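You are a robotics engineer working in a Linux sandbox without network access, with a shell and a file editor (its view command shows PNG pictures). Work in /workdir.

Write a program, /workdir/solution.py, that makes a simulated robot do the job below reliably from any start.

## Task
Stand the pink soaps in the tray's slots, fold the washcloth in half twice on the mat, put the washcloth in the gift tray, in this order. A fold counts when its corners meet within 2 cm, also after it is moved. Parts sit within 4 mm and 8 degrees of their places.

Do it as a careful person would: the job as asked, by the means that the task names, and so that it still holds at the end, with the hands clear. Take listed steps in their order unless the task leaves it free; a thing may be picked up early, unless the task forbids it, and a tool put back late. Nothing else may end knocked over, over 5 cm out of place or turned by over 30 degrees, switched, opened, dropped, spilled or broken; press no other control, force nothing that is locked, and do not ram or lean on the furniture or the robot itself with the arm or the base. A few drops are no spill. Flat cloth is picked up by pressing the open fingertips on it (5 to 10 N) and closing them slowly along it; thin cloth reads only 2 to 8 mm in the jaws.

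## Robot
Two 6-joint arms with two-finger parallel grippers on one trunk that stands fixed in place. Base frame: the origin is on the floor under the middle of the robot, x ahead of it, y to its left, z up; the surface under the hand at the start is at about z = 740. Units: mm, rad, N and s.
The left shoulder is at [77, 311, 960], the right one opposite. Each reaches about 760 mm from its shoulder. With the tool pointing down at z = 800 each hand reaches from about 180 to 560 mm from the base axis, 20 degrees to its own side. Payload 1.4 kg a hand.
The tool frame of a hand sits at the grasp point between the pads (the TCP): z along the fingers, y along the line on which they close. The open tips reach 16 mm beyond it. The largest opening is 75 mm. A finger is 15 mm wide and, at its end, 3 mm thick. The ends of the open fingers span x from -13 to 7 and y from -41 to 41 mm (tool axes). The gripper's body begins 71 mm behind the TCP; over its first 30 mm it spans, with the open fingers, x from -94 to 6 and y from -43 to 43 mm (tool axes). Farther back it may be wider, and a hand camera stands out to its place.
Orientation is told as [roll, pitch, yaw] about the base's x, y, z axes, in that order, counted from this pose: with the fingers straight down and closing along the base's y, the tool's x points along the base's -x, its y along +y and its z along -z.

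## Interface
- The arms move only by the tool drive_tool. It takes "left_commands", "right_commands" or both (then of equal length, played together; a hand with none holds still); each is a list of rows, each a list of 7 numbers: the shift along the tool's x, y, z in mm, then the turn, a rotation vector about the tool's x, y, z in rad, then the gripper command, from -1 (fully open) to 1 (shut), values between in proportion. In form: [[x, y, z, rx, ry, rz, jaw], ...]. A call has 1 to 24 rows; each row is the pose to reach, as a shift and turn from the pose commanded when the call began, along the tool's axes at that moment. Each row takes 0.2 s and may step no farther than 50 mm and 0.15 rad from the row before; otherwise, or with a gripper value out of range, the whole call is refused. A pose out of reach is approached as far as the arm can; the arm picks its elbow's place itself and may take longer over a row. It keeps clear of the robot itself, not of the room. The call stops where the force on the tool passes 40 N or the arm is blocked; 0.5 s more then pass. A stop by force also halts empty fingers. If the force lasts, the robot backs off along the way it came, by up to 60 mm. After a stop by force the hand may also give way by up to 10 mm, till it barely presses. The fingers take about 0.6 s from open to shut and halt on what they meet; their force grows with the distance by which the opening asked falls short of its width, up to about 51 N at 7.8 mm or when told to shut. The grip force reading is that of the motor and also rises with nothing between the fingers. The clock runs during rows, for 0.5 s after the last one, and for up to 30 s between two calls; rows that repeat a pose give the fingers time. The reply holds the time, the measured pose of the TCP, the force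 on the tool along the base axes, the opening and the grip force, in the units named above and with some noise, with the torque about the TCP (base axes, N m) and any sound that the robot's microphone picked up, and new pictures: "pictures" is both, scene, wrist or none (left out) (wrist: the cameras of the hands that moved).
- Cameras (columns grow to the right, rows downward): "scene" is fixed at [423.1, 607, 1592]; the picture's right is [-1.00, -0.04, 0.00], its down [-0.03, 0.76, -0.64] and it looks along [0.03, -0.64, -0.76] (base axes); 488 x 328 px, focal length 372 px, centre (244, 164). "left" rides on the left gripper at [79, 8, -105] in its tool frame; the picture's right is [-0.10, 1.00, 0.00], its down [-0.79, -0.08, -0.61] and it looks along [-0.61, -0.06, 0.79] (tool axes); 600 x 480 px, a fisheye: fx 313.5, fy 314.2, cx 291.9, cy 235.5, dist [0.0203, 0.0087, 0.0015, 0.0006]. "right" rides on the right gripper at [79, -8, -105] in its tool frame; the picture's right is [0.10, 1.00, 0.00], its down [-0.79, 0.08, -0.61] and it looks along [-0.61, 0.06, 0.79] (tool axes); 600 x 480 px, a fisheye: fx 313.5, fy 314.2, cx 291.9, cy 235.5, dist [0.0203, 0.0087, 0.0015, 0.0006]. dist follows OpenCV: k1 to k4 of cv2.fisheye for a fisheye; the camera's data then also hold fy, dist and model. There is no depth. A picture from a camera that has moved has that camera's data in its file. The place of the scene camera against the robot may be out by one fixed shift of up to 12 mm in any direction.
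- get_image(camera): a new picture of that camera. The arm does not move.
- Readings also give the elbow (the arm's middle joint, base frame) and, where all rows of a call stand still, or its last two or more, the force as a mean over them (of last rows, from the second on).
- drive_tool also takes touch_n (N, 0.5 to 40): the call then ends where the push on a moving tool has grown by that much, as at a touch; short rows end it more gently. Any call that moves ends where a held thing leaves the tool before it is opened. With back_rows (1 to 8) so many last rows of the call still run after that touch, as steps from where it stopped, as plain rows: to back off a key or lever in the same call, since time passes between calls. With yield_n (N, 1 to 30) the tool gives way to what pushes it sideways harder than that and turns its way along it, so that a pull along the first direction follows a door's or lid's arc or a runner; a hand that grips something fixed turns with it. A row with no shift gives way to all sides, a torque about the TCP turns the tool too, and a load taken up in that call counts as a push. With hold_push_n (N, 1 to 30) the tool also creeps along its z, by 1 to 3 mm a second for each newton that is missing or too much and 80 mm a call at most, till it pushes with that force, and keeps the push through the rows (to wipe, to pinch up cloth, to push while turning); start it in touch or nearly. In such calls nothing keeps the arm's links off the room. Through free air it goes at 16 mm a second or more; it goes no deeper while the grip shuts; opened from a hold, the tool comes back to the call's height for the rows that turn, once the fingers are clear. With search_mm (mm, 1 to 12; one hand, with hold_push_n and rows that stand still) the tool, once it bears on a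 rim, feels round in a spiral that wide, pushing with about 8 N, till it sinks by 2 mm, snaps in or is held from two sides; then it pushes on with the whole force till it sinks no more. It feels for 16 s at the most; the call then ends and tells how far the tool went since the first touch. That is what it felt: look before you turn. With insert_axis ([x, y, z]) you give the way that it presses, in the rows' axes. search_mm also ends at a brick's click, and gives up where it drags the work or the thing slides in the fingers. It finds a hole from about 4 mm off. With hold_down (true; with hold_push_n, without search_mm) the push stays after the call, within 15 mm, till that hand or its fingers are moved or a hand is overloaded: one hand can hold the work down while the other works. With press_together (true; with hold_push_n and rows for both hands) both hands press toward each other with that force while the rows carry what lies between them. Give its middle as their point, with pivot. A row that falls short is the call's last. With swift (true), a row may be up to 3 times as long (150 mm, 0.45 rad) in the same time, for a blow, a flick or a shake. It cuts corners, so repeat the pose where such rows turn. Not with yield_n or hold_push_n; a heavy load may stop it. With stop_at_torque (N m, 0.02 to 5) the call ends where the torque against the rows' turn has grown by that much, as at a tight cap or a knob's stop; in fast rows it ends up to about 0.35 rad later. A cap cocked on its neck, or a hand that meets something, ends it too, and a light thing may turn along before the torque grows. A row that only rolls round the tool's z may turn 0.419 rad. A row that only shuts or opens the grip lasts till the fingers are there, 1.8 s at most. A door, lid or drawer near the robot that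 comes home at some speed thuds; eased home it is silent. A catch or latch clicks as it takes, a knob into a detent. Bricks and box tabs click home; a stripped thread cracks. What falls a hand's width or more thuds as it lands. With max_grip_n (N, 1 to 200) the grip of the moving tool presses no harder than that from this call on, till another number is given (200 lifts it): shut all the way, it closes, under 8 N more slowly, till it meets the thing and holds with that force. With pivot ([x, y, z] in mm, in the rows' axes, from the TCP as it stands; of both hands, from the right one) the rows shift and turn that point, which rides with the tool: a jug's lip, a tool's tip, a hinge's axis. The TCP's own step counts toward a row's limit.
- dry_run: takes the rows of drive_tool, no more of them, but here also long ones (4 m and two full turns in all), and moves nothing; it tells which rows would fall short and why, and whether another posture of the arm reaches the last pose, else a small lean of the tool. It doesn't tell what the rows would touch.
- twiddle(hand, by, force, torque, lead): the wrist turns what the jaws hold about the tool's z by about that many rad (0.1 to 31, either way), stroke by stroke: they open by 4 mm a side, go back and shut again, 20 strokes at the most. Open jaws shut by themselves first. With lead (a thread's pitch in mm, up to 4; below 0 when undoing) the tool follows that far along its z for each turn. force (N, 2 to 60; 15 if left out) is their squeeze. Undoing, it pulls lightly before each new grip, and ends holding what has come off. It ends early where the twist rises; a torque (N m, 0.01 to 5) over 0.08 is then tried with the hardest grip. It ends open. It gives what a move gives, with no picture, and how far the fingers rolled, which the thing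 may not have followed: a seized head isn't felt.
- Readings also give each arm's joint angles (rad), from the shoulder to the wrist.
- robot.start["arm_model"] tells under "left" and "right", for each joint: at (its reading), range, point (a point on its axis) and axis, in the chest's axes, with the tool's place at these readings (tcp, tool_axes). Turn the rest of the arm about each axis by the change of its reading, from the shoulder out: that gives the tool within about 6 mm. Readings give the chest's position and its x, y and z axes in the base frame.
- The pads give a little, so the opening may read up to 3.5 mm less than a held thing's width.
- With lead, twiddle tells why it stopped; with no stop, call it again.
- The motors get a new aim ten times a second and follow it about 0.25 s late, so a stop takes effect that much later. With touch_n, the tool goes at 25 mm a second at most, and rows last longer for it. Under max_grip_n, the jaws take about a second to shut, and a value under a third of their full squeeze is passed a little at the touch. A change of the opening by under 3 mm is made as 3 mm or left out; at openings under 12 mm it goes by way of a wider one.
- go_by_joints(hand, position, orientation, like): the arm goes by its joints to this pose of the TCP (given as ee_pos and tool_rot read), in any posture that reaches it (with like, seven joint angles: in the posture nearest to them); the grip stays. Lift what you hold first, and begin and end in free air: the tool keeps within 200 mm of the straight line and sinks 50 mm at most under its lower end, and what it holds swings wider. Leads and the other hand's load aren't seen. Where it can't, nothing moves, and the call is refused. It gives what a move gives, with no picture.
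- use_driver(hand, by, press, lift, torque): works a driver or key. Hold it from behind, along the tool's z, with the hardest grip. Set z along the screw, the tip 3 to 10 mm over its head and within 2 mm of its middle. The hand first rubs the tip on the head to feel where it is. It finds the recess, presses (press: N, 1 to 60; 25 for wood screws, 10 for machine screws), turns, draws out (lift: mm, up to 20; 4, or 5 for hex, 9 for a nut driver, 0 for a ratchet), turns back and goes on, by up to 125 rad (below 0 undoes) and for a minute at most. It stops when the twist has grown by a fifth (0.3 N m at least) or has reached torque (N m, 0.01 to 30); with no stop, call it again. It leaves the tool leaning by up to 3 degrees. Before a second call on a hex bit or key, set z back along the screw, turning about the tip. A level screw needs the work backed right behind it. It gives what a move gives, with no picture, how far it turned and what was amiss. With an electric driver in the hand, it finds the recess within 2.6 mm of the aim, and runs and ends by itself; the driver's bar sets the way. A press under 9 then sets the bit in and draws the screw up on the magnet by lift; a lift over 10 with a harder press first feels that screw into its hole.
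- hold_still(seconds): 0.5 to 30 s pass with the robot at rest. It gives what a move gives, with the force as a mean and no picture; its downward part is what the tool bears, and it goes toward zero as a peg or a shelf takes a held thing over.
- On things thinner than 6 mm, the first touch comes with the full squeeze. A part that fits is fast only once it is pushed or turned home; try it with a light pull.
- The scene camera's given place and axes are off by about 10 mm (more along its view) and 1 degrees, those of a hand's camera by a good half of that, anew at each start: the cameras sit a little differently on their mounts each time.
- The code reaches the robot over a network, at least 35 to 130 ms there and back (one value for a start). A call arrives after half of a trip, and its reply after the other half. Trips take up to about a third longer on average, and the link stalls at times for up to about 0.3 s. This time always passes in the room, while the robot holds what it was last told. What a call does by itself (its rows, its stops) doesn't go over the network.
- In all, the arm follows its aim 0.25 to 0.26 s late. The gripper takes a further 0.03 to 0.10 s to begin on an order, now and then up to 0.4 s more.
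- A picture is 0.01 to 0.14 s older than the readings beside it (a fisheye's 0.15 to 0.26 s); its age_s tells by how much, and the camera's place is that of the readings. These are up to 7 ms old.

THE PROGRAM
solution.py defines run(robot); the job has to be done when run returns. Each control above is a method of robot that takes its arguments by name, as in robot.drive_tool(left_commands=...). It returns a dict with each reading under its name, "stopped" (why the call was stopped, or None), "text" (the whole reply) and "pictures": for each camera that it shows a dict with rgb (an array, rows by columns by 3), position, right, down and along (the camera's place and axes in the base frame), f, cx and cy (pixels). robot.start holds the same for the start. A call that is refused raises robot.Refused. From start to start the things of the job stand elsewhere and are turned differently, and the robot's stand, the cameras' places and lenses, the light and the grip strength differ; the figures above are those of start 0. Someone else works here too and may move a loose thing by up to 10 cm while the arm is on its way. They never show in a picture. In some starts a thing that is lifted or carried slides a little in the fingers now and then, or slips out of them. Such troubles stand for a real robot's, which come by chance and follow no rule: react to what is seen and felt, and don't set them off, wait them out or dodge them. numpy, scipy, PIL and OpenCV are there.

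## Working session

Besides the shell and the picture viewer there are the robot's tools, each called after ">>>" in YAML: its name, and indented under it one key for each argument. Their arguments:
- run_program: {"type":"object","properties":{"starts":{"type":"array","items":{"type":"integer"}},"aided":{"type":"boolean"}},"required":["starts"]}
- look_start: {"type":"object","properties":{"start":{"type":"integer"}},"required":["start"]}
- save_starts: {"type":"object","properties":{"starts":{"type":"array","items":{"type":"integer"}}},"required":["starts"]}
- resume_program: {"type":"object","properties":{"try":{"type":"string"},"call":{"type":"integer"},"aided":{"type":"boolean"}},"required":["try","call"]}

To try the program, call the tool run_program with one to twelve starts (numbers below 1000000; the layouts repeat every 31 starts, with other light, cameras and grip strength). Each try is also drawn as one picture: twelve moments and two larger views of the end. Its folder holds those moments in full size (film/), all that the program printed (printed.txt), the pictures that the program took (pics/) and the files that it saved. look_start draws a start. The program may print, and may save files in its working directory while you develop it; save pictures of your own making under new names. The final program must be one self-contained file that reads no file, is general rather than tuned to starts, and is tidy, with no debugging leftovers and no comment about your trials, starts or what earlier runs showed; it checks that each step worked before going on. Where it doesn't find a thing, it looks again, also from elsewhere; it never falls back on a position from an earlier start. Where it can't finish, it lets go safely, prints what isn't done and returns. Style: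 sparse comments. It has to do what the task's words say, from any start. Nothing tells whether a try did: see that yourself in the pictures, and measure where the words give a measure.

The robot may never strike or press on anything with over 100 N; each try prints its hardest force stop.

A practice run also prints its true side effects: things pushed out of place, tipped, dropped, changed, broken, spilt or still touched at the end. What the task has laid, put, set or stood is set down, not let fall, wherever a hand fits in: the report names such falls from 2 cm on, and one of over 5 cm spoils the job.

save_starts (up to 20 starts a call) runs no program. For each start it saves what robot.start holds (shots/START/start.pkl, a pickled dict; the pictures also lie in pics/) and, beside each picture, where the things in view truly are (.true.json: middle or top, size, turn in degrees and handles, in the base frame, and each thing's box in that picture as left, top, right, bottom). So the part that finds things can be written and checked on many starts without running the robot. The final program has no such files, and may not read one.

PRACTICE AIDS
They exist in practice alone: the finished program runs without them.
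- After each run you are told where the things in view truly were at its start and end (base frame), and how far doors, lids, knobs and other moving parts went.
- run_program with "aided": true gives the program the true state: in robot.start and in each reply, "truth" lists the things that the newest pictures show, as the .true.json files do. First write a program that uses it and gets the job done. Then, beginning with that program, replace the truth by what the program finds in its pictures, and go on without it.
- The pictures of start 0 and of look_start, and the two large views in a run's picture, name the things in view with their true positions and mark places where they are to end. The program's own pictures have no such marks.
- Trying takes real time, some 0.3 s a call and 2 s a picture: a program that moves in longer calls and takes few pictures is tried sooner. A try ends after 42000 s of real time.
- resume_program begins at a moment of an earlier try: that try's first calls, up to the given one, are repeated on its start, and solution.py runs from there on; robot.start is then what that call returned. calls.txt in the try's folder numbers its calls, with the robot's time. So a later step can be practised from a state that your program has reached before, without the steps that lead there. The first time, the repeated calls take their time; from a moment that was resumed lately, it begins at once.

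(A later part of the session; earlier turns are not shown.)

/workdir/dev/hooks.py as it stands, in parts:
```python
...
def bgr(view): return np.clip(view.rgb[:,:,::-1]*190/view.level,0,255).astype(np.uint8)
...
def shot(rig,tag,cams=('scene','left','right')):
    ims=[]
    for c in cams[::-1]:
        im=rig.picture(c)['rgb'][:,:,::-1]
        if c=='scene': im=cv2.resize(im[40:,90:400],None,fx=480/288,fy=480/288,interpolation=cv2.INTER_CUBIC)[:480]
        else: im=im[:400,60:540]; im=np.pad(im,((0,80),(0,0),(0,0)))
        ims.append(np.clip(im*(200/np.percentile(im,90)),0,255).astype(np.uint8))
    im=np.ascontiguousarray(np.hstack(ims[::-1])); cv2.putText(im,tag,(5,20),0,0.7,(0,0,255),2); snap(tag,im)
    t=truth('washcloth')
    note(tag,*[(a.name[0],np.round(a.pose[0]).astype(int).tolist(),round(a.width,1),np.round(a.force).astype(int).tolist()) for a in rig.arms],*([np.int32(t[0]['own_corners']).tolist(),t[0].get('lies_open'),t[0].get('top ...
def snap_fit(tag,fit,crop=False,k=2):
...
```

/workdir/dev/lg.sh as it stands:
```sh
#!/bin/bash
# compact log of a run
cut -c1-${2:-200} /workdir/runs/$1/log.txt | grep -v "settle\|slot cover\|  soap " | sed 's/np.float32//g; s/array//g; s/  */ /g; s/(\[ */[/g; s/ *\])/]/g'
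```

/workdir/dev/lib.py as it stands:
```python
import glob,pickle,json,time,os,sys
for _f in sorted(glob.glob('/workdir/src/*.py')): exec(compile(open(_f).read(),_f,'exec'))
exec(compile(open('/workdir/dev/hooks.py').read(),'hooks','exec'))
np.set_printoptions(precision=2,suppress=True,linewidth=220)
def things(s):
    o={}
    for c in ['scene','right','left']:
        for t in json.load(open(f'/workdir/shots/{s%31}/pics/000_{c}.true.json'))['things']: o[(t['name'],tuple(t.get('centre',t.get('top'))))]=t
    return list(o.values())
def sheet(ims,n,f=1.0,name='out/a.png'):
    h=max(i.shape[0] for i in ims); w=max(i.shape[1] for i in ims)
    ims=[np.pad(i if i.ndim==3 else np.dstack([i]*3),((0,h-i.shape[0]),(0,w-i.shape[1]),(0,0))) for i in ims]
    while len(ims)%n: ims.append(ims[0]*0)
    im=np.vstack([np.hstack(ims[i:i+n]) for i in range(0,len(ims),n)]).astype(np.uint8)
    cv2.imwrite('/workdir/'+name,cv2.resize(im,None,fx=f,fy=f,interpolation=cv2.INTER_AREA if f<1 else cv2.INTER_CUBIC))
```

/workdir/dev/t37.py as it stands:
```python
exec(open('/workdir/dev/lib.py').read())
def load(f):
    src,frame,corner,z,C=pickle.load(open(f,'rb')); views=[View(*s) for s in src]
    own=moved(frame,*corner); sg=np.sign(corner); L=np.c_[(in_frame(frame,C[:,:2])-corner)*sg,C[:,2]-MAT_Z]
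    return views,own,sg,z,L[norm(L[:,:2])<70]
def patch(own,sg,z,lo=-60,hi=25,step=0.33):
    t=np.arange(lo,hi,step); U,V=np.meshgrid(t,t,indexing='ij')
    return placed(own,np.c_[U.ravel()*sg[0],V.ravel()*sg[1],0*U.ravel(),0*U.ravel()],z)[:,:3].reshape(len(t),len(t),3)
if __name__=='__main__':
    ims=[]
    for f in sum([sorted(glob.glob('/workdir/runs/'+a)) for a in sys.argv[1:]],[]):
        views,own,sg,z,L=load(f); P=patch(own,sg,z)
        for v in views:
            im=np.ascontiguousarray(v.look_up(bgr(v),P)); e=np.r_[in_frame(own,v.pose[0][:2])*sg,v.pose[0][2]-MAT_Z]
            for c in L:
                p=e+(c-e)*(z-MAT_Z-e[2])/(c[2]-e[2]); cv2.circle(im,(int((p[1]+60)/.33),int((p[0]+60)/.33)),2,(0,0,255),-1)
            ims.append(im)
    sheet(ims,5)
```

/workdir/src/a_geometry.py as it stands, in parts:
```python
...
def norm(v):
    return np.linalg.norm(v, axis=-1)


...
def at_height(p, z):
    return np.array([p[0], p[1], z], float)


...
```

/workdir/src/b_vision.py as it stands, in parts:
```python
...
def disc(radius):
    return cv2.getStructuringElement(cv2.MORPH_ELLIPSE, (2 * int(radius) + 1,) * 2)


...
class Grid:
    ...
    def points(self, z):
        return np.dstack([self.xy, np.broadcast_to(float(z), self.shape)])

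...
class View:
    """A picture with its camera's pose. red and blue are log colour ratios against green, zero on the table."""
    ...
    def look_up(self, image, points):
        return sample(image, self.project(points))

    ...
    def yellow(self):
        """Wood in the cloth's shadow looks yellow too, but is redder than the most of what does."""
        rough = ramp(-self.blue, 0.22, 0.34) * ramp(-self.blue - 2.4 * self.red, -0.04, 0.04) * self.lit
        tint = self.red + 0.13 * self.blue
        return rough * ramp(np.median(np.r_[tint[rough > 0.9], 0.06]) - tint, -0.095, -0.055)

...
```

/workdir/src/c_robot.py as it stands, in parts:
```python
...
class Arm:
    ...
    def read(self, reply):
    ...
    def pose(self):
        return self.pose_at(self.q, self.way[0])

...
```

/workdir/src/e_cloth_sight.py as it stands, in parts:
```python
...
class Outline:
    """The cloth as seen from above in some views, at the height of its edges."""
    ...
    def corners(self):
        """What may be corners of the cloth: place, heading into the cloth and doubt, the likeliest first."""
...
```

```bash
cd /workdir; cat dev/t43.py dev/t41.py; ls runs/054_start21 | grep "corner\|cloth" | sed -n '50,85p' | tr '\n' ' '; dev/lg.sh 054_start21 200 | sed -n '/^\[664/,/^\[840/p'
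```

```text
# rectified corner views with true corners (red) ; args: globs
exec(open('/workdir/dev/t37.py').read().split("if __name__")[0])
ims=[]
F=sum([sorted(glob.glob('/workdir/runs/'+a)) for a in sys.argv[2:]],[])
for f in eval('F[%s]'%sys.argv[1]):
    views,own,sg,z,L=load(f); P=patch(own,sg,z,-55,28,0.4); v=views[0]
    im=np.ascontiguousarray(v.look_up(bgr(v),P)); e=np.r_[in_frame(own,v.pose[0][:2])*sg,v.pose[0][2]-MAT_Z]
    y=v.look_up(v.yellow(),P)>0.5; im[y^ndimage.binary_erosion(y)]=(255,128,0)
    for c in L:
        p=e+(c-e)*(z-MAT_Z-e[2])/(c[2]-e[2]); cv2.circle(im,(int((p[1]+55)/.4),int((p[0]+55)/.4)),2,(0,0,255),-1)
    cv2.putText(im,f.split('/')[-2][:3]+f.split('/')[-1][:4]+' %.1f %.1f'%tuple(e[:2]/e[2]),(2,12),0,0.4,(0,0,0),1)
    ims.append(im)
sheet(ims,min(8,len(ims)))
# cloth views cropped about the cloth
exec(open('/workdir/dev/lib.py').read())
ims=[]
for f in sum([sorted(glob.glob('/workdir/runs/'+a)) for a in sys.argv[1:]],[]):
    d=pickle.load(open(f,'rb'))
    for s in d[0]:
        v=View(*s); y=cv2.morphologyEx(np.uint8(v.yellow()>0.5),cv2.MORPH_OPEN,disc(3)); r,c=np.nonzero(y)
        im=np.pad(bgr(v),((200,200),(200,200),(0,0))); r0,c0=(r.min()+r.max())//2+200,(c.min()+c.max())//2+200
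        im=im[r0-130:r0+130,c0-140:c0+140].copy(); cv2.putText(im,f.split('/')[-2][4:]+f.split('/')[-1][:4],(2,12),0,0.45,(0,0,255),1); ims.append(im)
sheet(ims,6,1.0)
k096_corner.pkl k097_corner.pkl k098_cloth.pkl k100_cloth.pkl k102_cloth.pkl k104_cloth.pkl k106_cloth.pkl k108_cloth.pkl k110_cloth.pkl k112_cloth.pkl k114_cloth.pkl k116_cloth.pkl k118_cloth.pkl k120_cloth.pkl k122_cloth.pkl k124_cloth.pkl k126_cloth.pkl k128_cloth.pkl k130_corner.pkl k131_corner.pkl k132_corner.pkl k133_corner.pkl k134_corner.pkl k135_corner.pkl k136_corner.pkl k137_corner.pkl k138_corner.pkl k139_corner.pkl k140_corner.pkl k141_corner.pkl k142_corner.pkl k143_cloth.pkl k145_corner.pkl [664 1155s] STOW C (-70,-78,5) (-64,-77,12) (-68,-63,26) (-68,-68,3) span 15
[669 1162s] pressed [-1.5 0.5 5.9 9.1]
[671 1165s] shut (11.5, [-2.8 , 7.82]) C (-49,-63,16) (-45,-59,26) (-64,-40,49) (-52,-57,15) span 28
[675 1174s] led (11.2, [1.71, -4.93, 6.44]) C (-227,241,28) (-225,245,38) (-249,272,65) (-232,248,26) span 38
[685 1188s] look [ 296.71 -547.35] 17895 False [0.84 1.2 1.37 1.82] C (-49,-89,11) (-47,-88,17) (-55,-75,27) (-44,-85,9) span 16
[692 1198s] look [ 299.47 -550.15] 18693 False [0.71 1.4 1.61 1.81] C (-49,-89,11) (-47,-88,17) (-55,-75,27) (-44,-85,9) span 16
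[702 1214s] look [ 300.03 -552.66] 18154 True [0.74 1.08 1.33 1.78] C (-49,-89,11) (-47,-88,17) (-55,-75,27) (-44,-85,9) span 16
[702 1214s] folded? [ 298.76 -550.09 0.1 -1. ] [-0.08 0. -1.36 -3.68] [[-1.0, 2.0], [-3.0, 2.0], [-2.0, -1.0], [-8.0, -2.0]]
[703 1214s] IN TRAY [ 298.76 -550.09 0.1 -1. ] C (-61,-75,11) (-59,-73,17) (-66,-60,27) (-55,-70,9) span 16
[709 1221s] SURPRISE a corner of the washcloth can't be made out
[716 1230s] look [ 298.26 -545.37] 16859 True [0.67 0.98 1.59 2.01] C (-49,-89,11) (-47,-88,17) (-55,-75,27) (-44,-85,9) span 16
[716 1230s] folded? [ 296.85 -538.89 0.07 -1. ] [ 0.03 -0.18 -3.17 -11.33] [[-1.0, 1.0], [-2.0, 3.0], [-4.0, -2.0], [-17.0, -8.0]]
[717 1230s] IN TRAY [ 296.85 -538.89 0.07 -1. ] C (-62,-61,11) (-60,-60,17) (-67,-47,27) (-56,-57,9) span 16
[723 1237s] SURPRISE a corner of the washcloth can't be made out
[730 1246s] look [ 301.31 -546.36] 17621 False [1.32 1.36 1.53 2.04 3.99] C (-49,-89,11) (-47,-88,17) (-55,-75,27) (-44,-85,9) span 16
[737 1256s] look [ 299.51 -549.32] 18334 False [0.73 0.98 1.53 1.61 3.99] C (-49,-89,11) (-47,-88,17) (-55,-75,27) (-44,-85,9) span 16
[747 1273s] look [ 300.73 -548.84] 17864 False [0.86 0.96 1.44 1.9 ] C (-49,-89,11) (-47,-88,17) (-55,-75,27) (-44,-85,9) span 16
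[755 1286s] look [ 302.42 -547.83] 17584 False [1.13 1.23 1.24 1.84] C (-49,-89,11) (-47,-88,17) (-55,-75,27) (-44,-85,9) span 16
[755 1286s] folded? [ 302.61 -541.7 0.04 -1. ] [ -0.02 0.11 -0.05 -11.27] [[-1.0, 2.0], [-4.0, 2.0], [-1.0, 3.0], [-14.0, -7.0]]
[756 1286s] IN TRAY [ 302.61 -541.7 0.04 -1. ] C (-69,-63,11) (-67,-62,17) (-74,-48,27) (-63,-59,9) span 16
[762 1291s] SURPRISE a corner of the washcloth can't be made out
[770 1305s] look [ 299.07 -548.89] 18039 False [0.66 1.16 1.38 1.93] C (-49,-89,11) (-47,-88,17) (-55,-75,27) (-44,-85,9) span 16
[777 1315s] look [ 300.53 -547.15] 17175 False [0.57 1.34 1.35 1.89] C (-49,-89,11) (-47,-88,17) (-55,-75,27) (-44,-85,9) span 16
[787 1329s] look [ 297.99 -548.28] 18046 False [1.1 1.3 1.4 2.26] C (-49,-89,11) (-47,-88,17) (-55,-75,27) (-44,-85,9) span 16
[795 1341s] look [ 302.11 -549.25] 17548 True [0.99 1.39 1.54 1.75 3.85] C (-49,-89,11) (-47,-88,17) (-55,-75,27) (-44,-85,9) span 16
[795 1341s] folded? [ 299.37 -545.2 0.08 -1. ] [ 0.01 0.24 -6.84 -6.97] [[-1.0, 1.0], [-3.0, 5.0], [-10.0, -2.0], [-10.0, -2.0]]
[795 1341s] plan [ 458.45 -271.38 2.35 1. 1. ] cost 0.72 0.27 [('right', [[50.0, 10.0], [15.0, 30.0]]]
[795 1341s] UNFOLD
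[800 1348s] pressed [-1.4 0.5 21. 3. ]
[802 1352s] shut (0.0, [-1.05, 1.01]) C (-48,-86,14) (-43,-82,21) (-42,-70,26) (-42,-81,7) span 17
[804 1354s] SURPRISE the fingers missed the washcloth
[811 1361s] look [ 300.45 -547.03] 17543 False [0.76 1.26 1.43 1.6 3.77] C (-51,-89,12) (-48,-89,18) (-54,-76,28) (-45,-85,9) span 15
[819 1375s] look [ 300.84 -550.35] 18131 True [0.82 1. 1.39 1.46] C (-51,-89,12) (-48,-89,18) (-54,-76,28) (-45,-85,9) span 15
[819 1375s] plan [ 458.45 -271.38 4.19 1. 1. ] cost 0.22 0.08 [('right', [[-41.0, 10.0], [-30.0, 20.0]]]
[819 1375s] DRAG [[260.45, -598.49]]
[824 1386s] pressed [-2.1 -0.5 12. 13.6]
[826 1388s] shut (5.4, [1.25, 1.79]) C (-51,-89,10) (-48,-89,16) (-55,-75,26) (-45,-85,7) span 16
[830 1399s] led (5.0, [6.16, 2.14, 5.32]) C (128,-255,3) (123,-271,3) (79,-253,3) (134,-226,2) span 61
[839 1411s] look [ 436.1 -338.82] 21168 True [0.77 0.98 1.12 1.4 3.22] C (57,-52,3) (46,-66,3) (86,-89,3) (77,-29,3) span 60
[839 1411s] flat? [ 436.1 -338.82 4.19 1. ] [-30. -30. -30. -30. -30.]
[839 1411s] plan [ 458.45 -271.38 2.35 1. 1. ] cost 0.43 0.08 [('right', [[67.0, 0.0], [45.0, 20.0]]]
[839 1411s] DRAG [[368.32, -313.46]]
[845 1430s] pressed [0.3 0.8 2.1 7.5]
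[847 1437s] shut (4.7, [1.88, 0.44]) C (57,-52,2) (45,-65,3) (82,-54,8) (76,-28,1) span 48
[851 1445s] led (4.3, [0.79, -1.25, 2.76]) C (57,-55,3) (71,-80,3) (-36,-144,18) (76,-30,2) span 160
[861 1460s] look [ 421.97 -266.78] 23128 True [1.1 1.86 2.12 2.64 2.65] C (38,69,3) (58,90,3) (153,14,27) (8,82,2) span 159
[861 1460s] flat? [ 428.44 -273.36 2.34 1. ] [-30. -30. -30. -15.9 -7.34]
[861 1460s] plan [ 486.74 -271.47 0.52 1. -1. ] cost 8.30 1.52 [('left', [[-53.0, 40.0], [-45.0, 50.0]], ('right', [[69.0, 20.0], [15.0, 30.0]]]
[861 1460s] plan [ 486.74 -271.47 0.52 1. -1. ] cost 6.52 2.64 [('left', [[-95.0, 30.0], [-75.0, 50.0]], ('right', [[69.0, 20.0], [15.0, 30.0]]]
[861 1460s] plan [ 486.74 -271.47 0.52 1. 1. ] cost 7.48 1.49 [('left', [[-53.0, 40.0], [-45.0, 50.0]], ('right', [[1.0, 10.0], [15.0, 30.0]]]
[861 1460s] SPREAD [[431.42, -223.04], [499.71, -303.01]]
[867 1475s] pressed [-2.7 3.5 3.6 9.9] [-0.9 -0. 7.1 8.6]
[869 1482s] shut (4.0, [3.83, 6.95]) (7.9, [-0.92, 0.14]) C (38,69,3) (56,92,3) (146,18,26) (8,82,3) span 152
[873 1493s] led (4.0, [5.55, -16.3 , 22.27]) (7.6, [-19.23, 31.16, 3.2]) C (-161,6,6) (92,-74,3) (102,-86,3) (-134,15,11) span 279
[884 1513s] look [ 558.52 -242.77] 37098 True [1.14 1.56 1.85 1.96 3.86] C (3,-144,7) (24,122,3) (33,135,4) (-13,-121,12) span 280
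[884 1513s] flat? [ 558.95 -243.55 0.4 1. ] [-30. -30. -30. 2.53 3.09]
[884 1513s] plan [ 444.36 -257.19 3.92 -1. -1. ] cost 4.05 2.33 [('left', [[-92.0, 40.0], [-90.0, 50.0]], ('right', [[-48.0, 10.0], [-0.0, 50.0]]]
[884 1513s] SPREAD [[479.54, -156.09], [560.24, -362.7]]
[890 1526s] pressed [-1.9 3. 2.6 9.1] [-0.8 -0.7 2. 7.6]
[892 1533s] shut (4.3, [7.21, 1.5]) (4.7, [0.05, 1.44]) C (12,-133,6) (55,102,13) (64,116,14) (18,-118,26) span 254
[896 1544s] led (4.3, [7.92, -1.3 , 9.91]) (4.3, [-8.35, 11.12, 0.96]) C (-100,-118,23) (-168,117,29) (-158,132,27) (-120,-98,30) span 256
[907 1570s] look [ 390.88 -307.01] 39142 True [0.9 1.15 1.54 2.04] C (121,-143,8) (148,127,3) (137,146,9) (138,-124,19) span 290
[907 1570s] flat? [ 389.19 -305.3 3.9 -1. ] [-30. -30. -30. 3.87 8.32]
[907 1570s] plan [ 458.45 -271.38 2.35 1. 1. ] cost 0.40 0.08 [('right', [[8.0, 0.0], [45.0, 20.0]]]
[907 1570s] DRAG [[334.89, -198.6]]
[912 1583s] pressed [-1.1 -0.9 1.5 6.9]
[914 1586s] shut (4.3, [0.23, -5.]) C (121,-143,8) (148,127,3) (138,146,8) (138,-124,19) span 290
[918 1595s] led (4.3, [2.56, -2.75, 3.25]) C (116,-99,6) (10,64,2) (61,52,3) (127,-78,16) span 194
[928 1612s] look [ 424.34 -277.88] 26378 True [1.09 1.6 2.62 2.98 2.99] C (-79,116,6) (84,10,3) (72,61,3) (-58,127,16) span 194
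[928 1612s] flat? [ 427.04 -280.62 2.34 1. ] [-30. -30. -30. -3.48 0.95]
[928 1612s] plan [ 486.74 -271.47 0.52 1. -1. ] cost 7.60 2.18 [('left', [[-62.0, 40.0], [-75.0, 50.0]], ('right', [[-100.0, -10.0], [15.0, 30.0]]]
[928 1612s] plan [ 486.74 -271.47 0.52 1. -1. ] cost 5.94 2.09 [('left', [[-62.0, 40.0], [-75.0, 50.0]], ('right', [[-7.0, 10.0], [-45.0, 30.0]]]
[928 1612s] plan [ 486.74 -271.47 0.52 1. -1. ] cost 6.86 2.86 [('left', [[-63.0, 30.0], [-75.0, 50.0]], ('right', [[50.0, 10.0], [15.0, 30.0]]]
[928 1612s] SPREAD [[375.48, -235.61], [498.36, -324.66]]
[934 1626s] pressed [-0.6 1.2 3.8 8.3] [-3.7 -0.4 1.9 7.2]
[936 1629s] shut (3.6, [-1.54, -0.36]) (4.3, [-5.28, 1.57]) C (-79,116,6) (84,10,2) (62,52,15) (-58,126,16) span 194
[941 1642s] led (3.6, [5.22, -11.2 , 16.59]) (4.0, [-7.66, 15.02, 10.12]) C (-128,-77,3) (90,0,3) (30,-145,31) (-136,-47,32) span 232
[942 1644s] ! ["left hand out of reach, approached as far as the arm can: row 1 (row 1: the arm can't take that pose from this posture; short by 0.0 mm and 0.07 rad)"]
[951 1662s] look [ 543.92 -220.28] 41632 True [1.02 1.25 1.31 2. 2.16] C (88,-83,3) (-46,100,3) (84,166,1) (50,-105,27) span 273
[951 1662s] flat? [ 548.73 -212.45 0.46 1. ] [-30. -30. -30. -2.01 -0.12]
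[951 1662s] plan [ 444.36 -257.19 3.92 -1. 1. ] cost 7.19 1.76 [('left', [[-91.0, 40.0], [-90.0, 50.0]], ('right', [[-4.0, 10.0], [-0.0, 50.0]]]
[951 1662s] plan [ 458.45 -271.38 0.52 1. -1. ] cost 6.67 2.87 [('left', [[-13.0, 40.0], [-105.0, 50.0]], ('right', [[-61.0, 10.0], [-45.0, 30.0]]]
[951 1662s] plan [ 444.36 -257.19 3.92 -1. -1. ] cost 7.13 2.59 [('left', [[-86.0, 40.0], [-90.0, 50.0]], ('right', [[-61.0, 10.0], [-0.0, 50.0]]]
[951 1662s] plan [ 458.45 -271.38 0.52 1. 1. ] cost 4.54 2.38 [('left', [[-13.0, 40.0], [-105.0, 50.0]], ('right', [[-4.0, 10.0], [-75.0, 30.0]]]
[951 1662s] SPREAD [[433.24, -210.26], [543.19, -301.2]]
[958 1678s] pressed [-2.4 2.1 3.8 8. ] [-1.9 -1.8 1.4 7.7]
[960 1685s] shut (4.3, [-2.42, 2.61]) (5.4, [-2.96, -4.91]) C (88,-83,3) (-19,83,4) (79,164,1) (50,-94,32) span 259
[964 1696s] led (4.7, [28.75, -11.66, 26.76]) (5.0, [-27.36, 44.22, -4.32]) C (-47,-73,3) (-152,96,37) (79,179,1) (155,-87,1) span 358
[974 1713s] look [ 471.74 -263.96] 68768 True [0.89 0.97 1.25 2.43 3.54] C (44,-98,3) (132,98,3) (-143,112,1) (-147,-164,1) span 383
[974 1713s] flat? [ 472.81 -274.32 3.96 -1. ] [-30. -30. -2.42 0.12 0.49]
[974 1713s] plan [ 458.45 -271.38 0.52 1. 1. ] cost 4.70 2.62 [('left', [[3.0, 40.0], [-105.0, 50.0]], ('right', [[91.0, 10.0], [15.0, 30.0]]]
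[974 1713s] SPREAD [[470.24, -118.58], [315.86, -280.41]]
[980 1727s] pressed [-4.9 0.9 1.8 7.6] [-2.9 -0.4 3.2 7.6]
[982 1735s] shut (5.0, [-5.21, -6.26]) (5.0, [-6.67, 0.06]) C (44,-98,3) (109,82,4) (-110,80,4) (-149,-162,2) span 354
[986 1746s] led (2.9, [8.71, -11.57, 13.48]) (5.0, [-12.31, 18.59, -1.83]) C (160,-106,3) (-91,-142,13) (-139,54,27) (52,143,7) span 339
[997 1771s] look [ 459.23 -276.54] 61731 True [0.71 0.71 0.94 2.82 3.81] C (-132,-124,3) (142,-104,12) (139,129,1) (-92,144,7) span 371
[997 1771s] flat? [ 453.8 -266.6 0.57 1. ] [-30. -30. -8.47 -1.12 -0.52]
[997 1771s] plan [ 486.74 -271.47 0.52 1. 1. ] cost 4.08 2.09 [('left', [[-126.0, 40.0], [-75.0, 50.0]], ('right', [[-7.0, 10.0], [-45.0, 30.0]]]
[997 1771s] SPREAD [[337.4 , -213.33], [413.13, -412.33]]
[1004 1784s] pressed [-2.2 4.1 1.9 7.2] [-2.5 1. 2.9 8.4]
[1006 1791s] shut (2.9, [1.61, 1.02]) (4.7, [-2.27, -2.07]) C (-113,-102,4) (138,-105,13) (139,129,1) (-80,109,14) span 342
[1010 1801s] led (2.9, [-1.14, -5.73, 8.57]) (4.3, [-3.06, 5.2 , 3.05]) C (137,-123,15) (-100,-145,3) (-98,132,3) (133,98,31) span 347
[1021 1824s] look [ 493.47 -263.64] 73285 True [0.48 0.61 0.82 0.97 4. ] C (151,-131,9) (-125,-131,3) (-123,146,3) (153,134,2) span 389
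[1021 1824s] flat? [ 494.78 -263.1 0.5 1. ] [-6.52 -5.88 -2.47 0.67 4. ]
[1022 1824s] FLAT C (143,-131,9) (-133,-137,3) (-137,140,3) (139,134,2) span 389
[1022 1824s] plan [ 448.44 -305.29 0.26 1. 494.78 -263.1 0.5 1. -1. ] cost 1.40 0.61 [('left', [[-61.0, 40.0], [-75.0, 40.0]], ('right', [[-61.0, 20.0], [-75.0, 20.0]]]
[1023 1824s] FOLD 1 -1.00 C (143,-131,9) (-133,-137,3) (-137,140,3) (139,134,2) span 389
[1029 1836s] pressed [-1.6 0.3 3.4 10. ] [ 0.8 -0.2 3.2 8. ]
[1035 1844s] pressed [-1. 1.9 3.3 8.9] [-0.8 0.3 2.8 8.4]
[1039 1850s] pressed [ 0.1 -0.6 3.8 8.9] [-0.4 0.7 2.6 8.1]
[1040 1852s] ! ['stopped in row 4 (left hand): the held thing left the tool; the commanded pose is now the measured one']
[1040 1852s] widths 32.00 32.00
[1041 1854s] ! ['stopped in row 5 (left hand): the held thing left the tool; the commanded pose is now the measured one']
[1041 1854s] widths 19.10 18.40
[1043 1856s] shut (3.6, [1.97, -3.13]) (3.6, [-0.16, 0.17]) C (130,-133,9) (-115,-139,3) (-126,137,3) (119,139,3) span 372
[1047 1865s] led (3.2, [-9.25, -0.98, 2.36]) (3.2, [-7.86, -0.03, 0.8]) C (-164,-123,3) (-154,-134,5) (-107,138,8) (-101,145,5) span 284
[1057 1884s] look [ 437.35 -306.07] 37264 True [1.5 1.53 1.84 2.08 3.85] C (-74,130,3) (-62,137,5) (-81,-138,8) (-77,-146,5) span 284
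[1057 1884s] folded? [ 434.16 -306.92 0.29 -1. ] [ 0.25 2.28 -4.88 2.19] [[-3.0, 3.0], [1.0, 4.0], [-7.0, -3.0], [2.0, 5.0]]
[1058 1884s] HALF [ 434.18 -306.97 0.29 -1. ] C (-64,130,3) (-52,138,5) (-63,-138,8) (-58,-146,5) span 284
[1061 1887s] seen [-53.1 141.1] [-63.3 141.9] ledges 10.2 0.7 true (-64,130,3) (-52,138,5)
[1064 1890s] seen [ -65.4 -137. ] [ -59.4 -143.8] ledges 0.3 6.8 true (-58,-146,5) (-63,-138,8)
[1064 1890s] plan <<run_path>.Task object at 0x7f1d50d44bd0> cost 0.68 0.00 [('right', [[62.0, 0.0], [62.0, 0.0]]]
[1068 1896s] pressed [-1.6 -0.2 6.9 2.3]
[1071 1899s] stroked [-20. -92.] [ 0. -23.] short [ 1.01 -1.2 ] z 7.54 [-1.8 -3.3 1.8] C (-65,130,3) (-57,128,8) (-62,-149,8) (-58,-148,3) span 279
[1075 1903s] seen [-60. 127.] [-65.6 129.5] ledges 5.6 2.5 true (-65,130,3) (-57,128,8)
[1081 1910s] seen [ -63.7 -150.1] [ -55.1 -150.1] ledges -0.0 -0.0 true (-58,-148,3) (-61,-150,8)
[1081 1910s] plan <<run_path>.Task object at 0x7f1d50d44bd0> cost 0.68 0.00 [('right', [[62.0, 0.0], [62.0, 0.0]]]
[1085 1918s] pressed [-0.6 0.4 7. 2.3]
[1089 1921s] stroked [-20. -92.] [ 0. -13.] short [ 1.04 -0.28] z 7.07 [-1.8 -3. 2.6] C (-65,130,3) (-62,120,8) (-60,-157,7) (-58,-148,3) span 287
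[1093 1926s] seen [-64. 118.6] [-64.4 129.1] ledges 1.3 10.5 true (-65,130,3) (-62,120,8)
[1099 1934s] seen [ -62.3 -155.3] [ -53.6 -155.3] ledges 0.1 -0.0 true (-58,-148,3) (-61,-156,7)
[1099 1934s] plan <<run_path>.Task object at 0x7f1d50d44e50> cost 0.66 0.00 [('right', [[-26.0, 0.0], [-26.0, 0.0]]]
[1103 1941s] pressed [-1.4 -0.5 6.5 3.3]
[1108 1946s] stroked [-20. -92.] [15. -1.] short [3.76 0.62] z 6.91 [-5.8 -1.7 3.1] C (-65,130,3) (-63,120,8) (-56,-154,7) (-55,-146,3) span 284
[1112 1950s] seen [-64.6 119.5] [-64.6 130.5] ledges 1.2 11.0 true (-65,130,3) (-63,120,8)
[1118 1957s] seen [ -57.1 -156.2] [ -50.4 -156.2] ledges -0.0 -0.0 true (-56,-146,3) (-55,-155,7)
[1118 1957s] plan <<run_path>.Task object at 0x7f1d50d44950> cost 0.66 0.00 [('right', [[-29.0, 0.0], [-29.0, 0.0]]]
[1122 1964s] pressed [-0.3 -0.7 6.6 3.8]
[1127 1968s] stroked [-20. -92.] [13. 0.] short [2.95 1.29] z 6.66 [-5.7 -1.2 4.5] C (-65,130,3) (-64,119,8) (-52,-153,7) (-56,-146,3) span 283
[1131 1972s] seen [-66.4 116.9] [-64.4 129.5] ledges 0.0 12.6 true (-65,130,3) (-64,119,8)
[1134 1976s] seen [ -53.3 -153.4] [ -56.8 -153.4] ledges 3.6 -0.0 true (-56,-146,3) (-51,-154,7)
[1134 1976s] plan right cost 0.01 0.00 [('right', [[14.0, 0.0], [14.0, 0.0]]]
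[1135 1976s] FOLD 2 [ 440.11 -296.59 0.25 -1. ] 1.55 C (-68,141,3) (-68,130,8) (-65,-143,7) (-70,-135,3) span 284
[1139 1983s] pressed [ 0.7 -1.2 3.3 6.2]
[1141 1991s] shut (6.5, [4.3 , 1.49]) C (-49,129,3) (-47,126,24) (-66,-143,6) (-70,-135,3) span 272
[1144 1995s] led (6.5, [1.11, -1.27, -0.17]) C (-57,-63,25) (-62,-80,57) (-68,-143,7) (-70,-135,3) span 81
[1153 2006s] look [ 416.65 -229.61] 19073 True [0.76 0.88 1.26 1.83 3.99] C (-71,-59,32) (-65,-71,27) (-69,-74,7) (-70,-66,3) span 15
[1153 2006s] folded? [ 417.82 -229.08 0.17 -1. ] [-0.08 0.03 1.02 1.39] [[-1.0, 2.0], [-1.0, 3.0], [0.0, 2.0], [-3.0, 2.0]]
[1154 2006s] IN TRAY [ 417.82 -229.08 0.17 -1. ] C (-70,-52,32) (-65,-64,27) (-70,-67,7) (-70,-59,3) span 15
[1157 2009s] seen [-72.9 -54.5] [-70.6 -55.9] [-70.6 -67.4] [-70.9 -67.4] true (-70,-59,3) (-70,-67,7) (-65,-64,27) (-70,-52,32)
[1157 2009s] spread 13.1
[1158 2009s] CLOTH DONE C (-70,-52,32) (-65,-64,27) (-70,-67,7) (-70,-59,3) span 15
```

```bash
cd /workdir; ls runs/054_start21 | grep "k0[6-9].*\(corner\|cloth\|tray\)" | tr '\n' ' '; cat > dev/t51.py <<'E'
# views cropped about the cloth with the yellow mask's border
exec(open('/workdir/dev/lib.py').read())
ims=[]
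for f in sum([sorted(glob.glob('/workdir/runs/'+a)) for a in sys.argv[1:]],[]):
    d=pickle.load(open(f,'rb'))
    for s in d[0]:
        v=View(*s); y=v.yellow()>0.5; r,c=np.nonzero(cv2.morphologyEx(np.uint8(y),cv2.MORPH_OPEN,disc(5))); im=bgr(v).copy()
        im[y^ndimage.binary_erosion(y)]=(255,0,0); o=v.open>0.5; im[o^ndimage.binary_erosion(o)]=(0,0,255)
        im=np.pad(im,((200,200),(200,200),(0,0))); r0,c0=(r.min()+r.max())//2+200,(c.min()+c.max())//2+200
        im=im[r0-130:r0+130,c0-140:c0+140].copy(); cv2.putText(im,f.split('/')[-2][4:]+f.split('/')[-1][:4],(2,12),0,0.45,(0,0,255),1); ims.append(im)
sheet(ims,6,1.0)
E
python3 dev/t51.py '054_start21/k08[5-9]_c*' '054_start21/k09[0-7]_c*'
```

```text
k060_corner.pkl k061_corner.pkl k062_corner.pkl k063_corner.pkl k064_corner.pkl k065_corner.pkl k066_corner.pkl k067_corner.pkl k068_corner.pkl k069_corner.pkl k070_corner.pkl k071_cloth.pkl k073_corner.pkl k074_corner.pkl k075_tray.pkl k076_cloth.pkl k078_cloth.pkl k080_cloth.pkl k082_corner.pkl k083_corner.pkl k084_cloth.pkl k086_corner.pkl k087_corner.pkl k088_cloth.pkl k090_cloth.pkl k092_cloth.pkl k094_cloth.pkl k096_corner.pkl k097_corner.pkl k098_cloth.pkl 
```

View /workdir/out/a.png

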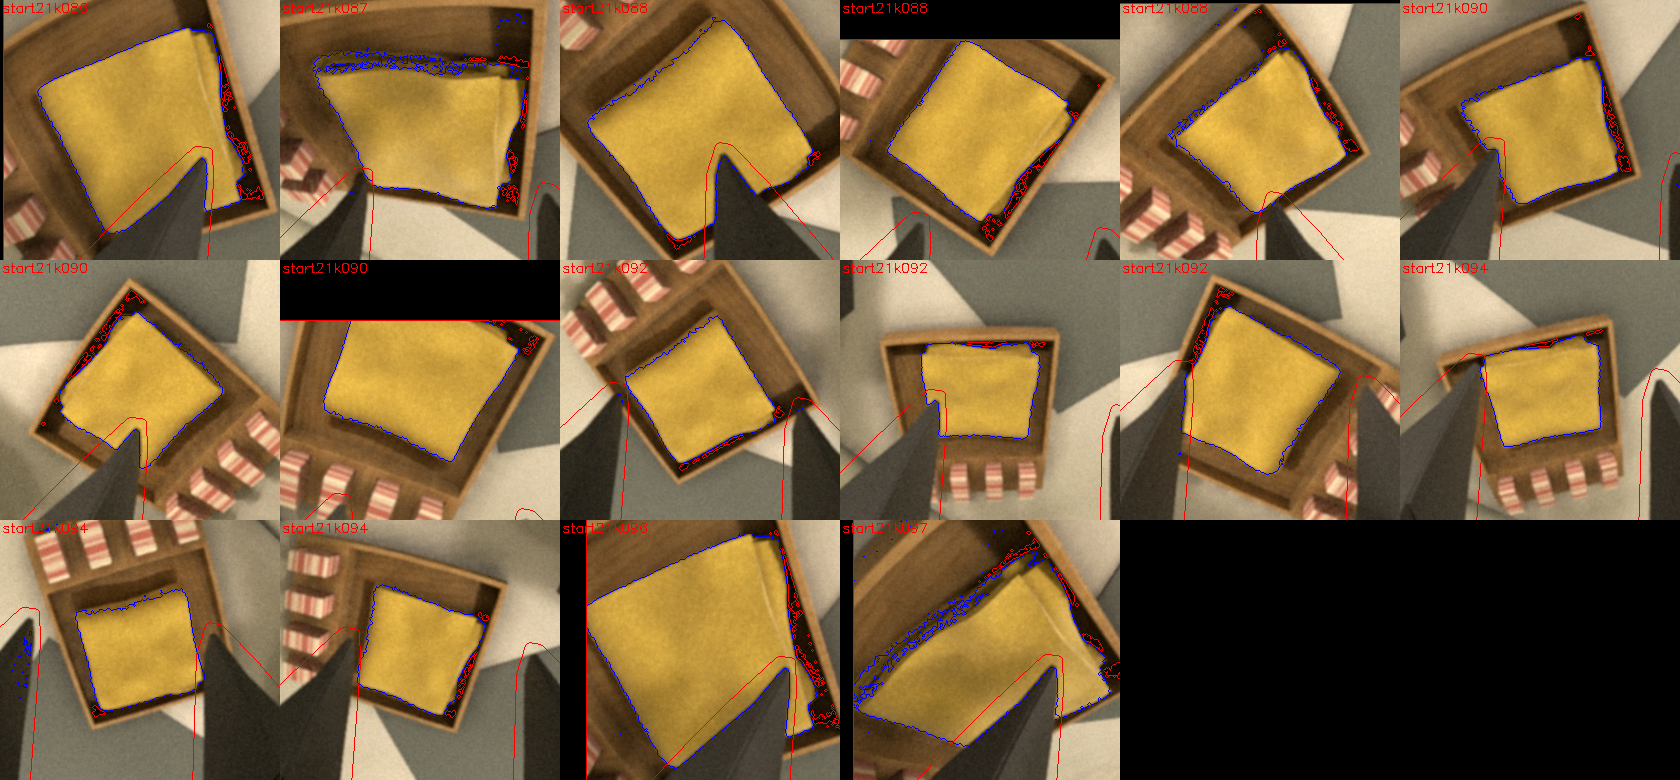

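```bash
cd /workdir; cat > dev/t52.py <<'E'
# one view per look, with corner candidates and true corners; args: RUN first last
exec(open('/workdir/dev/lib.py').read())
ims=[]
for f in sorted(glob.glob('/workdir/runs/%s/k*_cloth.pkl'%sys.argv[1]))[int(sys.argv[2]):int(sys.argv[3])]:
    src,near,z,t,mat,tray=pickle.load(open(f,'rb')); views=[View(*s) for s in src]; o=Outline(views,near,z)
    pts=o.grid.points(z); v=max(views,key=lambda v:v.look_up(v.open,pts)[o.mask].mean()-0.0005*norm(v.pose[0][:2]-o.centre))
    im=np.ascontiguousarray(v.look_up(bgr(v),pts)[::-1,::-1]); px=lambda p:tuple(map(int,np.array(o.grid.shape)[::-1]-((p[:2]-o.grid.origin)/o.grid.step)[::-1]))
    for p,h,d in o.corners(): cv2.circle(im,px(p),5,(0,0,255),1); cv2.putText(im,'%.1f'%d,(px(p)[0]+6,px(p)[1]),0,0.5,(0,0,255),1)
    if t:
        off=at_height(mat[0]-min(_MATS,key=lambda p:norm(p-at_height(mat[0],0))),0)
        for i,c in enumerate(np.array(t[0]['own_corners'])+off): cv2.circle(im,px(c),2,(255,0,0),-1); cv2.putText(im,str(i),(px(c)[0]-14,px(c)[1]+14),0,0.5,(255,0,0),1)
    c=px(o.centre); im=np.pad(im,((200,200),(200,200),(0,0)))[c[1]+40:c[1]+360,c[0]+40:c[0]+360].copy(); cv2.putText(im,f.split('/')[-1][:4],(2,14),0,0.5,(0,0,0),1); ims.append(im)
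sheet(ims,5,1.0)
E
python3 dev/t52.py 054_start22 0 10; dev/lg.sh 054_start22 150 | sed -n '/SOAPS DONE/,/FOLD 1/p' | grep "led\|SPREAD" | cut -c1-130
```

```text
[171 295s] SPREAD [[455.3 , -171.41], [379.51, -354.06]]
[183 327s] led (4.3, [-1.45, 1.88, 5.11]) (4.7, [-1.49, -1.02, 5.32]) C (402,-271,17) (614,-295,26) (377,-281,12) (477,-86,20) spa
[195 349s] SPREAD [[462.72, -88.27], [407.97, -266.68]]
[207 382s] led (3.4, [7.54, -7.93, 14.25]) (2.3, [-9.15, 12.77, 2.59]) C (-57,-19,3) (-120,-116,7) (116,-95,21) (114,111,36) span 
[219 404s] SPREAD [[364.43, -251.06], [405.4 , -380.91]]
[231 434s] led (6.7, [15.72, -21.78, 28.07]) (4.7, [-30.85, 50.39, -2.91]) C (70,65,9) (114,-53,16) (-114,-54,8) (-111,187,6) span
[243 454s] SPREAD [[382.08, -82.55], [581.47, -212.45]]
[255 487s] led (3.1, [-2.39, 0.96, 3.04]) (3.8, [-2.67, 2.7 , 3.11]) C (66,83,12) (127,-127,20) (-119,-38,6) (11,205,7) span 352
[267 506s] SPREAD [[500.28, -86.03], [603.13, -297.91]]
[279 535s] led (3.8, [-1.62, 2.49, 5.44]) (3.8, [-3.47, 2.24, 2.89]) C (46,109,12) (120,-118,10) (-126,-53,7) (-18,203,5) span 349
[292 561s] SPREAD [[479.81, -88.26], [600.08, -289.59]]
[304 588s] led (4.7, [0.45, 0.99, 5.79]) (3.8, [-3.17, 3.44, 4.45]) C (72,124,35) (124,-119,18) (-125,-44,6) (-5,205,4) span 349
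[316 611s] SPREAD [[366.4 , -165.41], [373.52, -325.2]]
[333 647s] led (3.6, [10.59, -18.33, 22.01]) (2.9, [-25.81, 45.32, -1.63]) C (-103,172,-42) (-134,-58,10) (117,-59,25) (96,185,29)
[344 666s] SPREAD [[469.08, -39.46], [562.51, -233.02]]
[356 697s] led (3.6, [0.53, -1.08, 7.8]) (3.8, [-5.26, 7.5 , 1.]) C (-125,151,1) (-133,-125,10) (116,-109,10) (111,117,21) span 3
```

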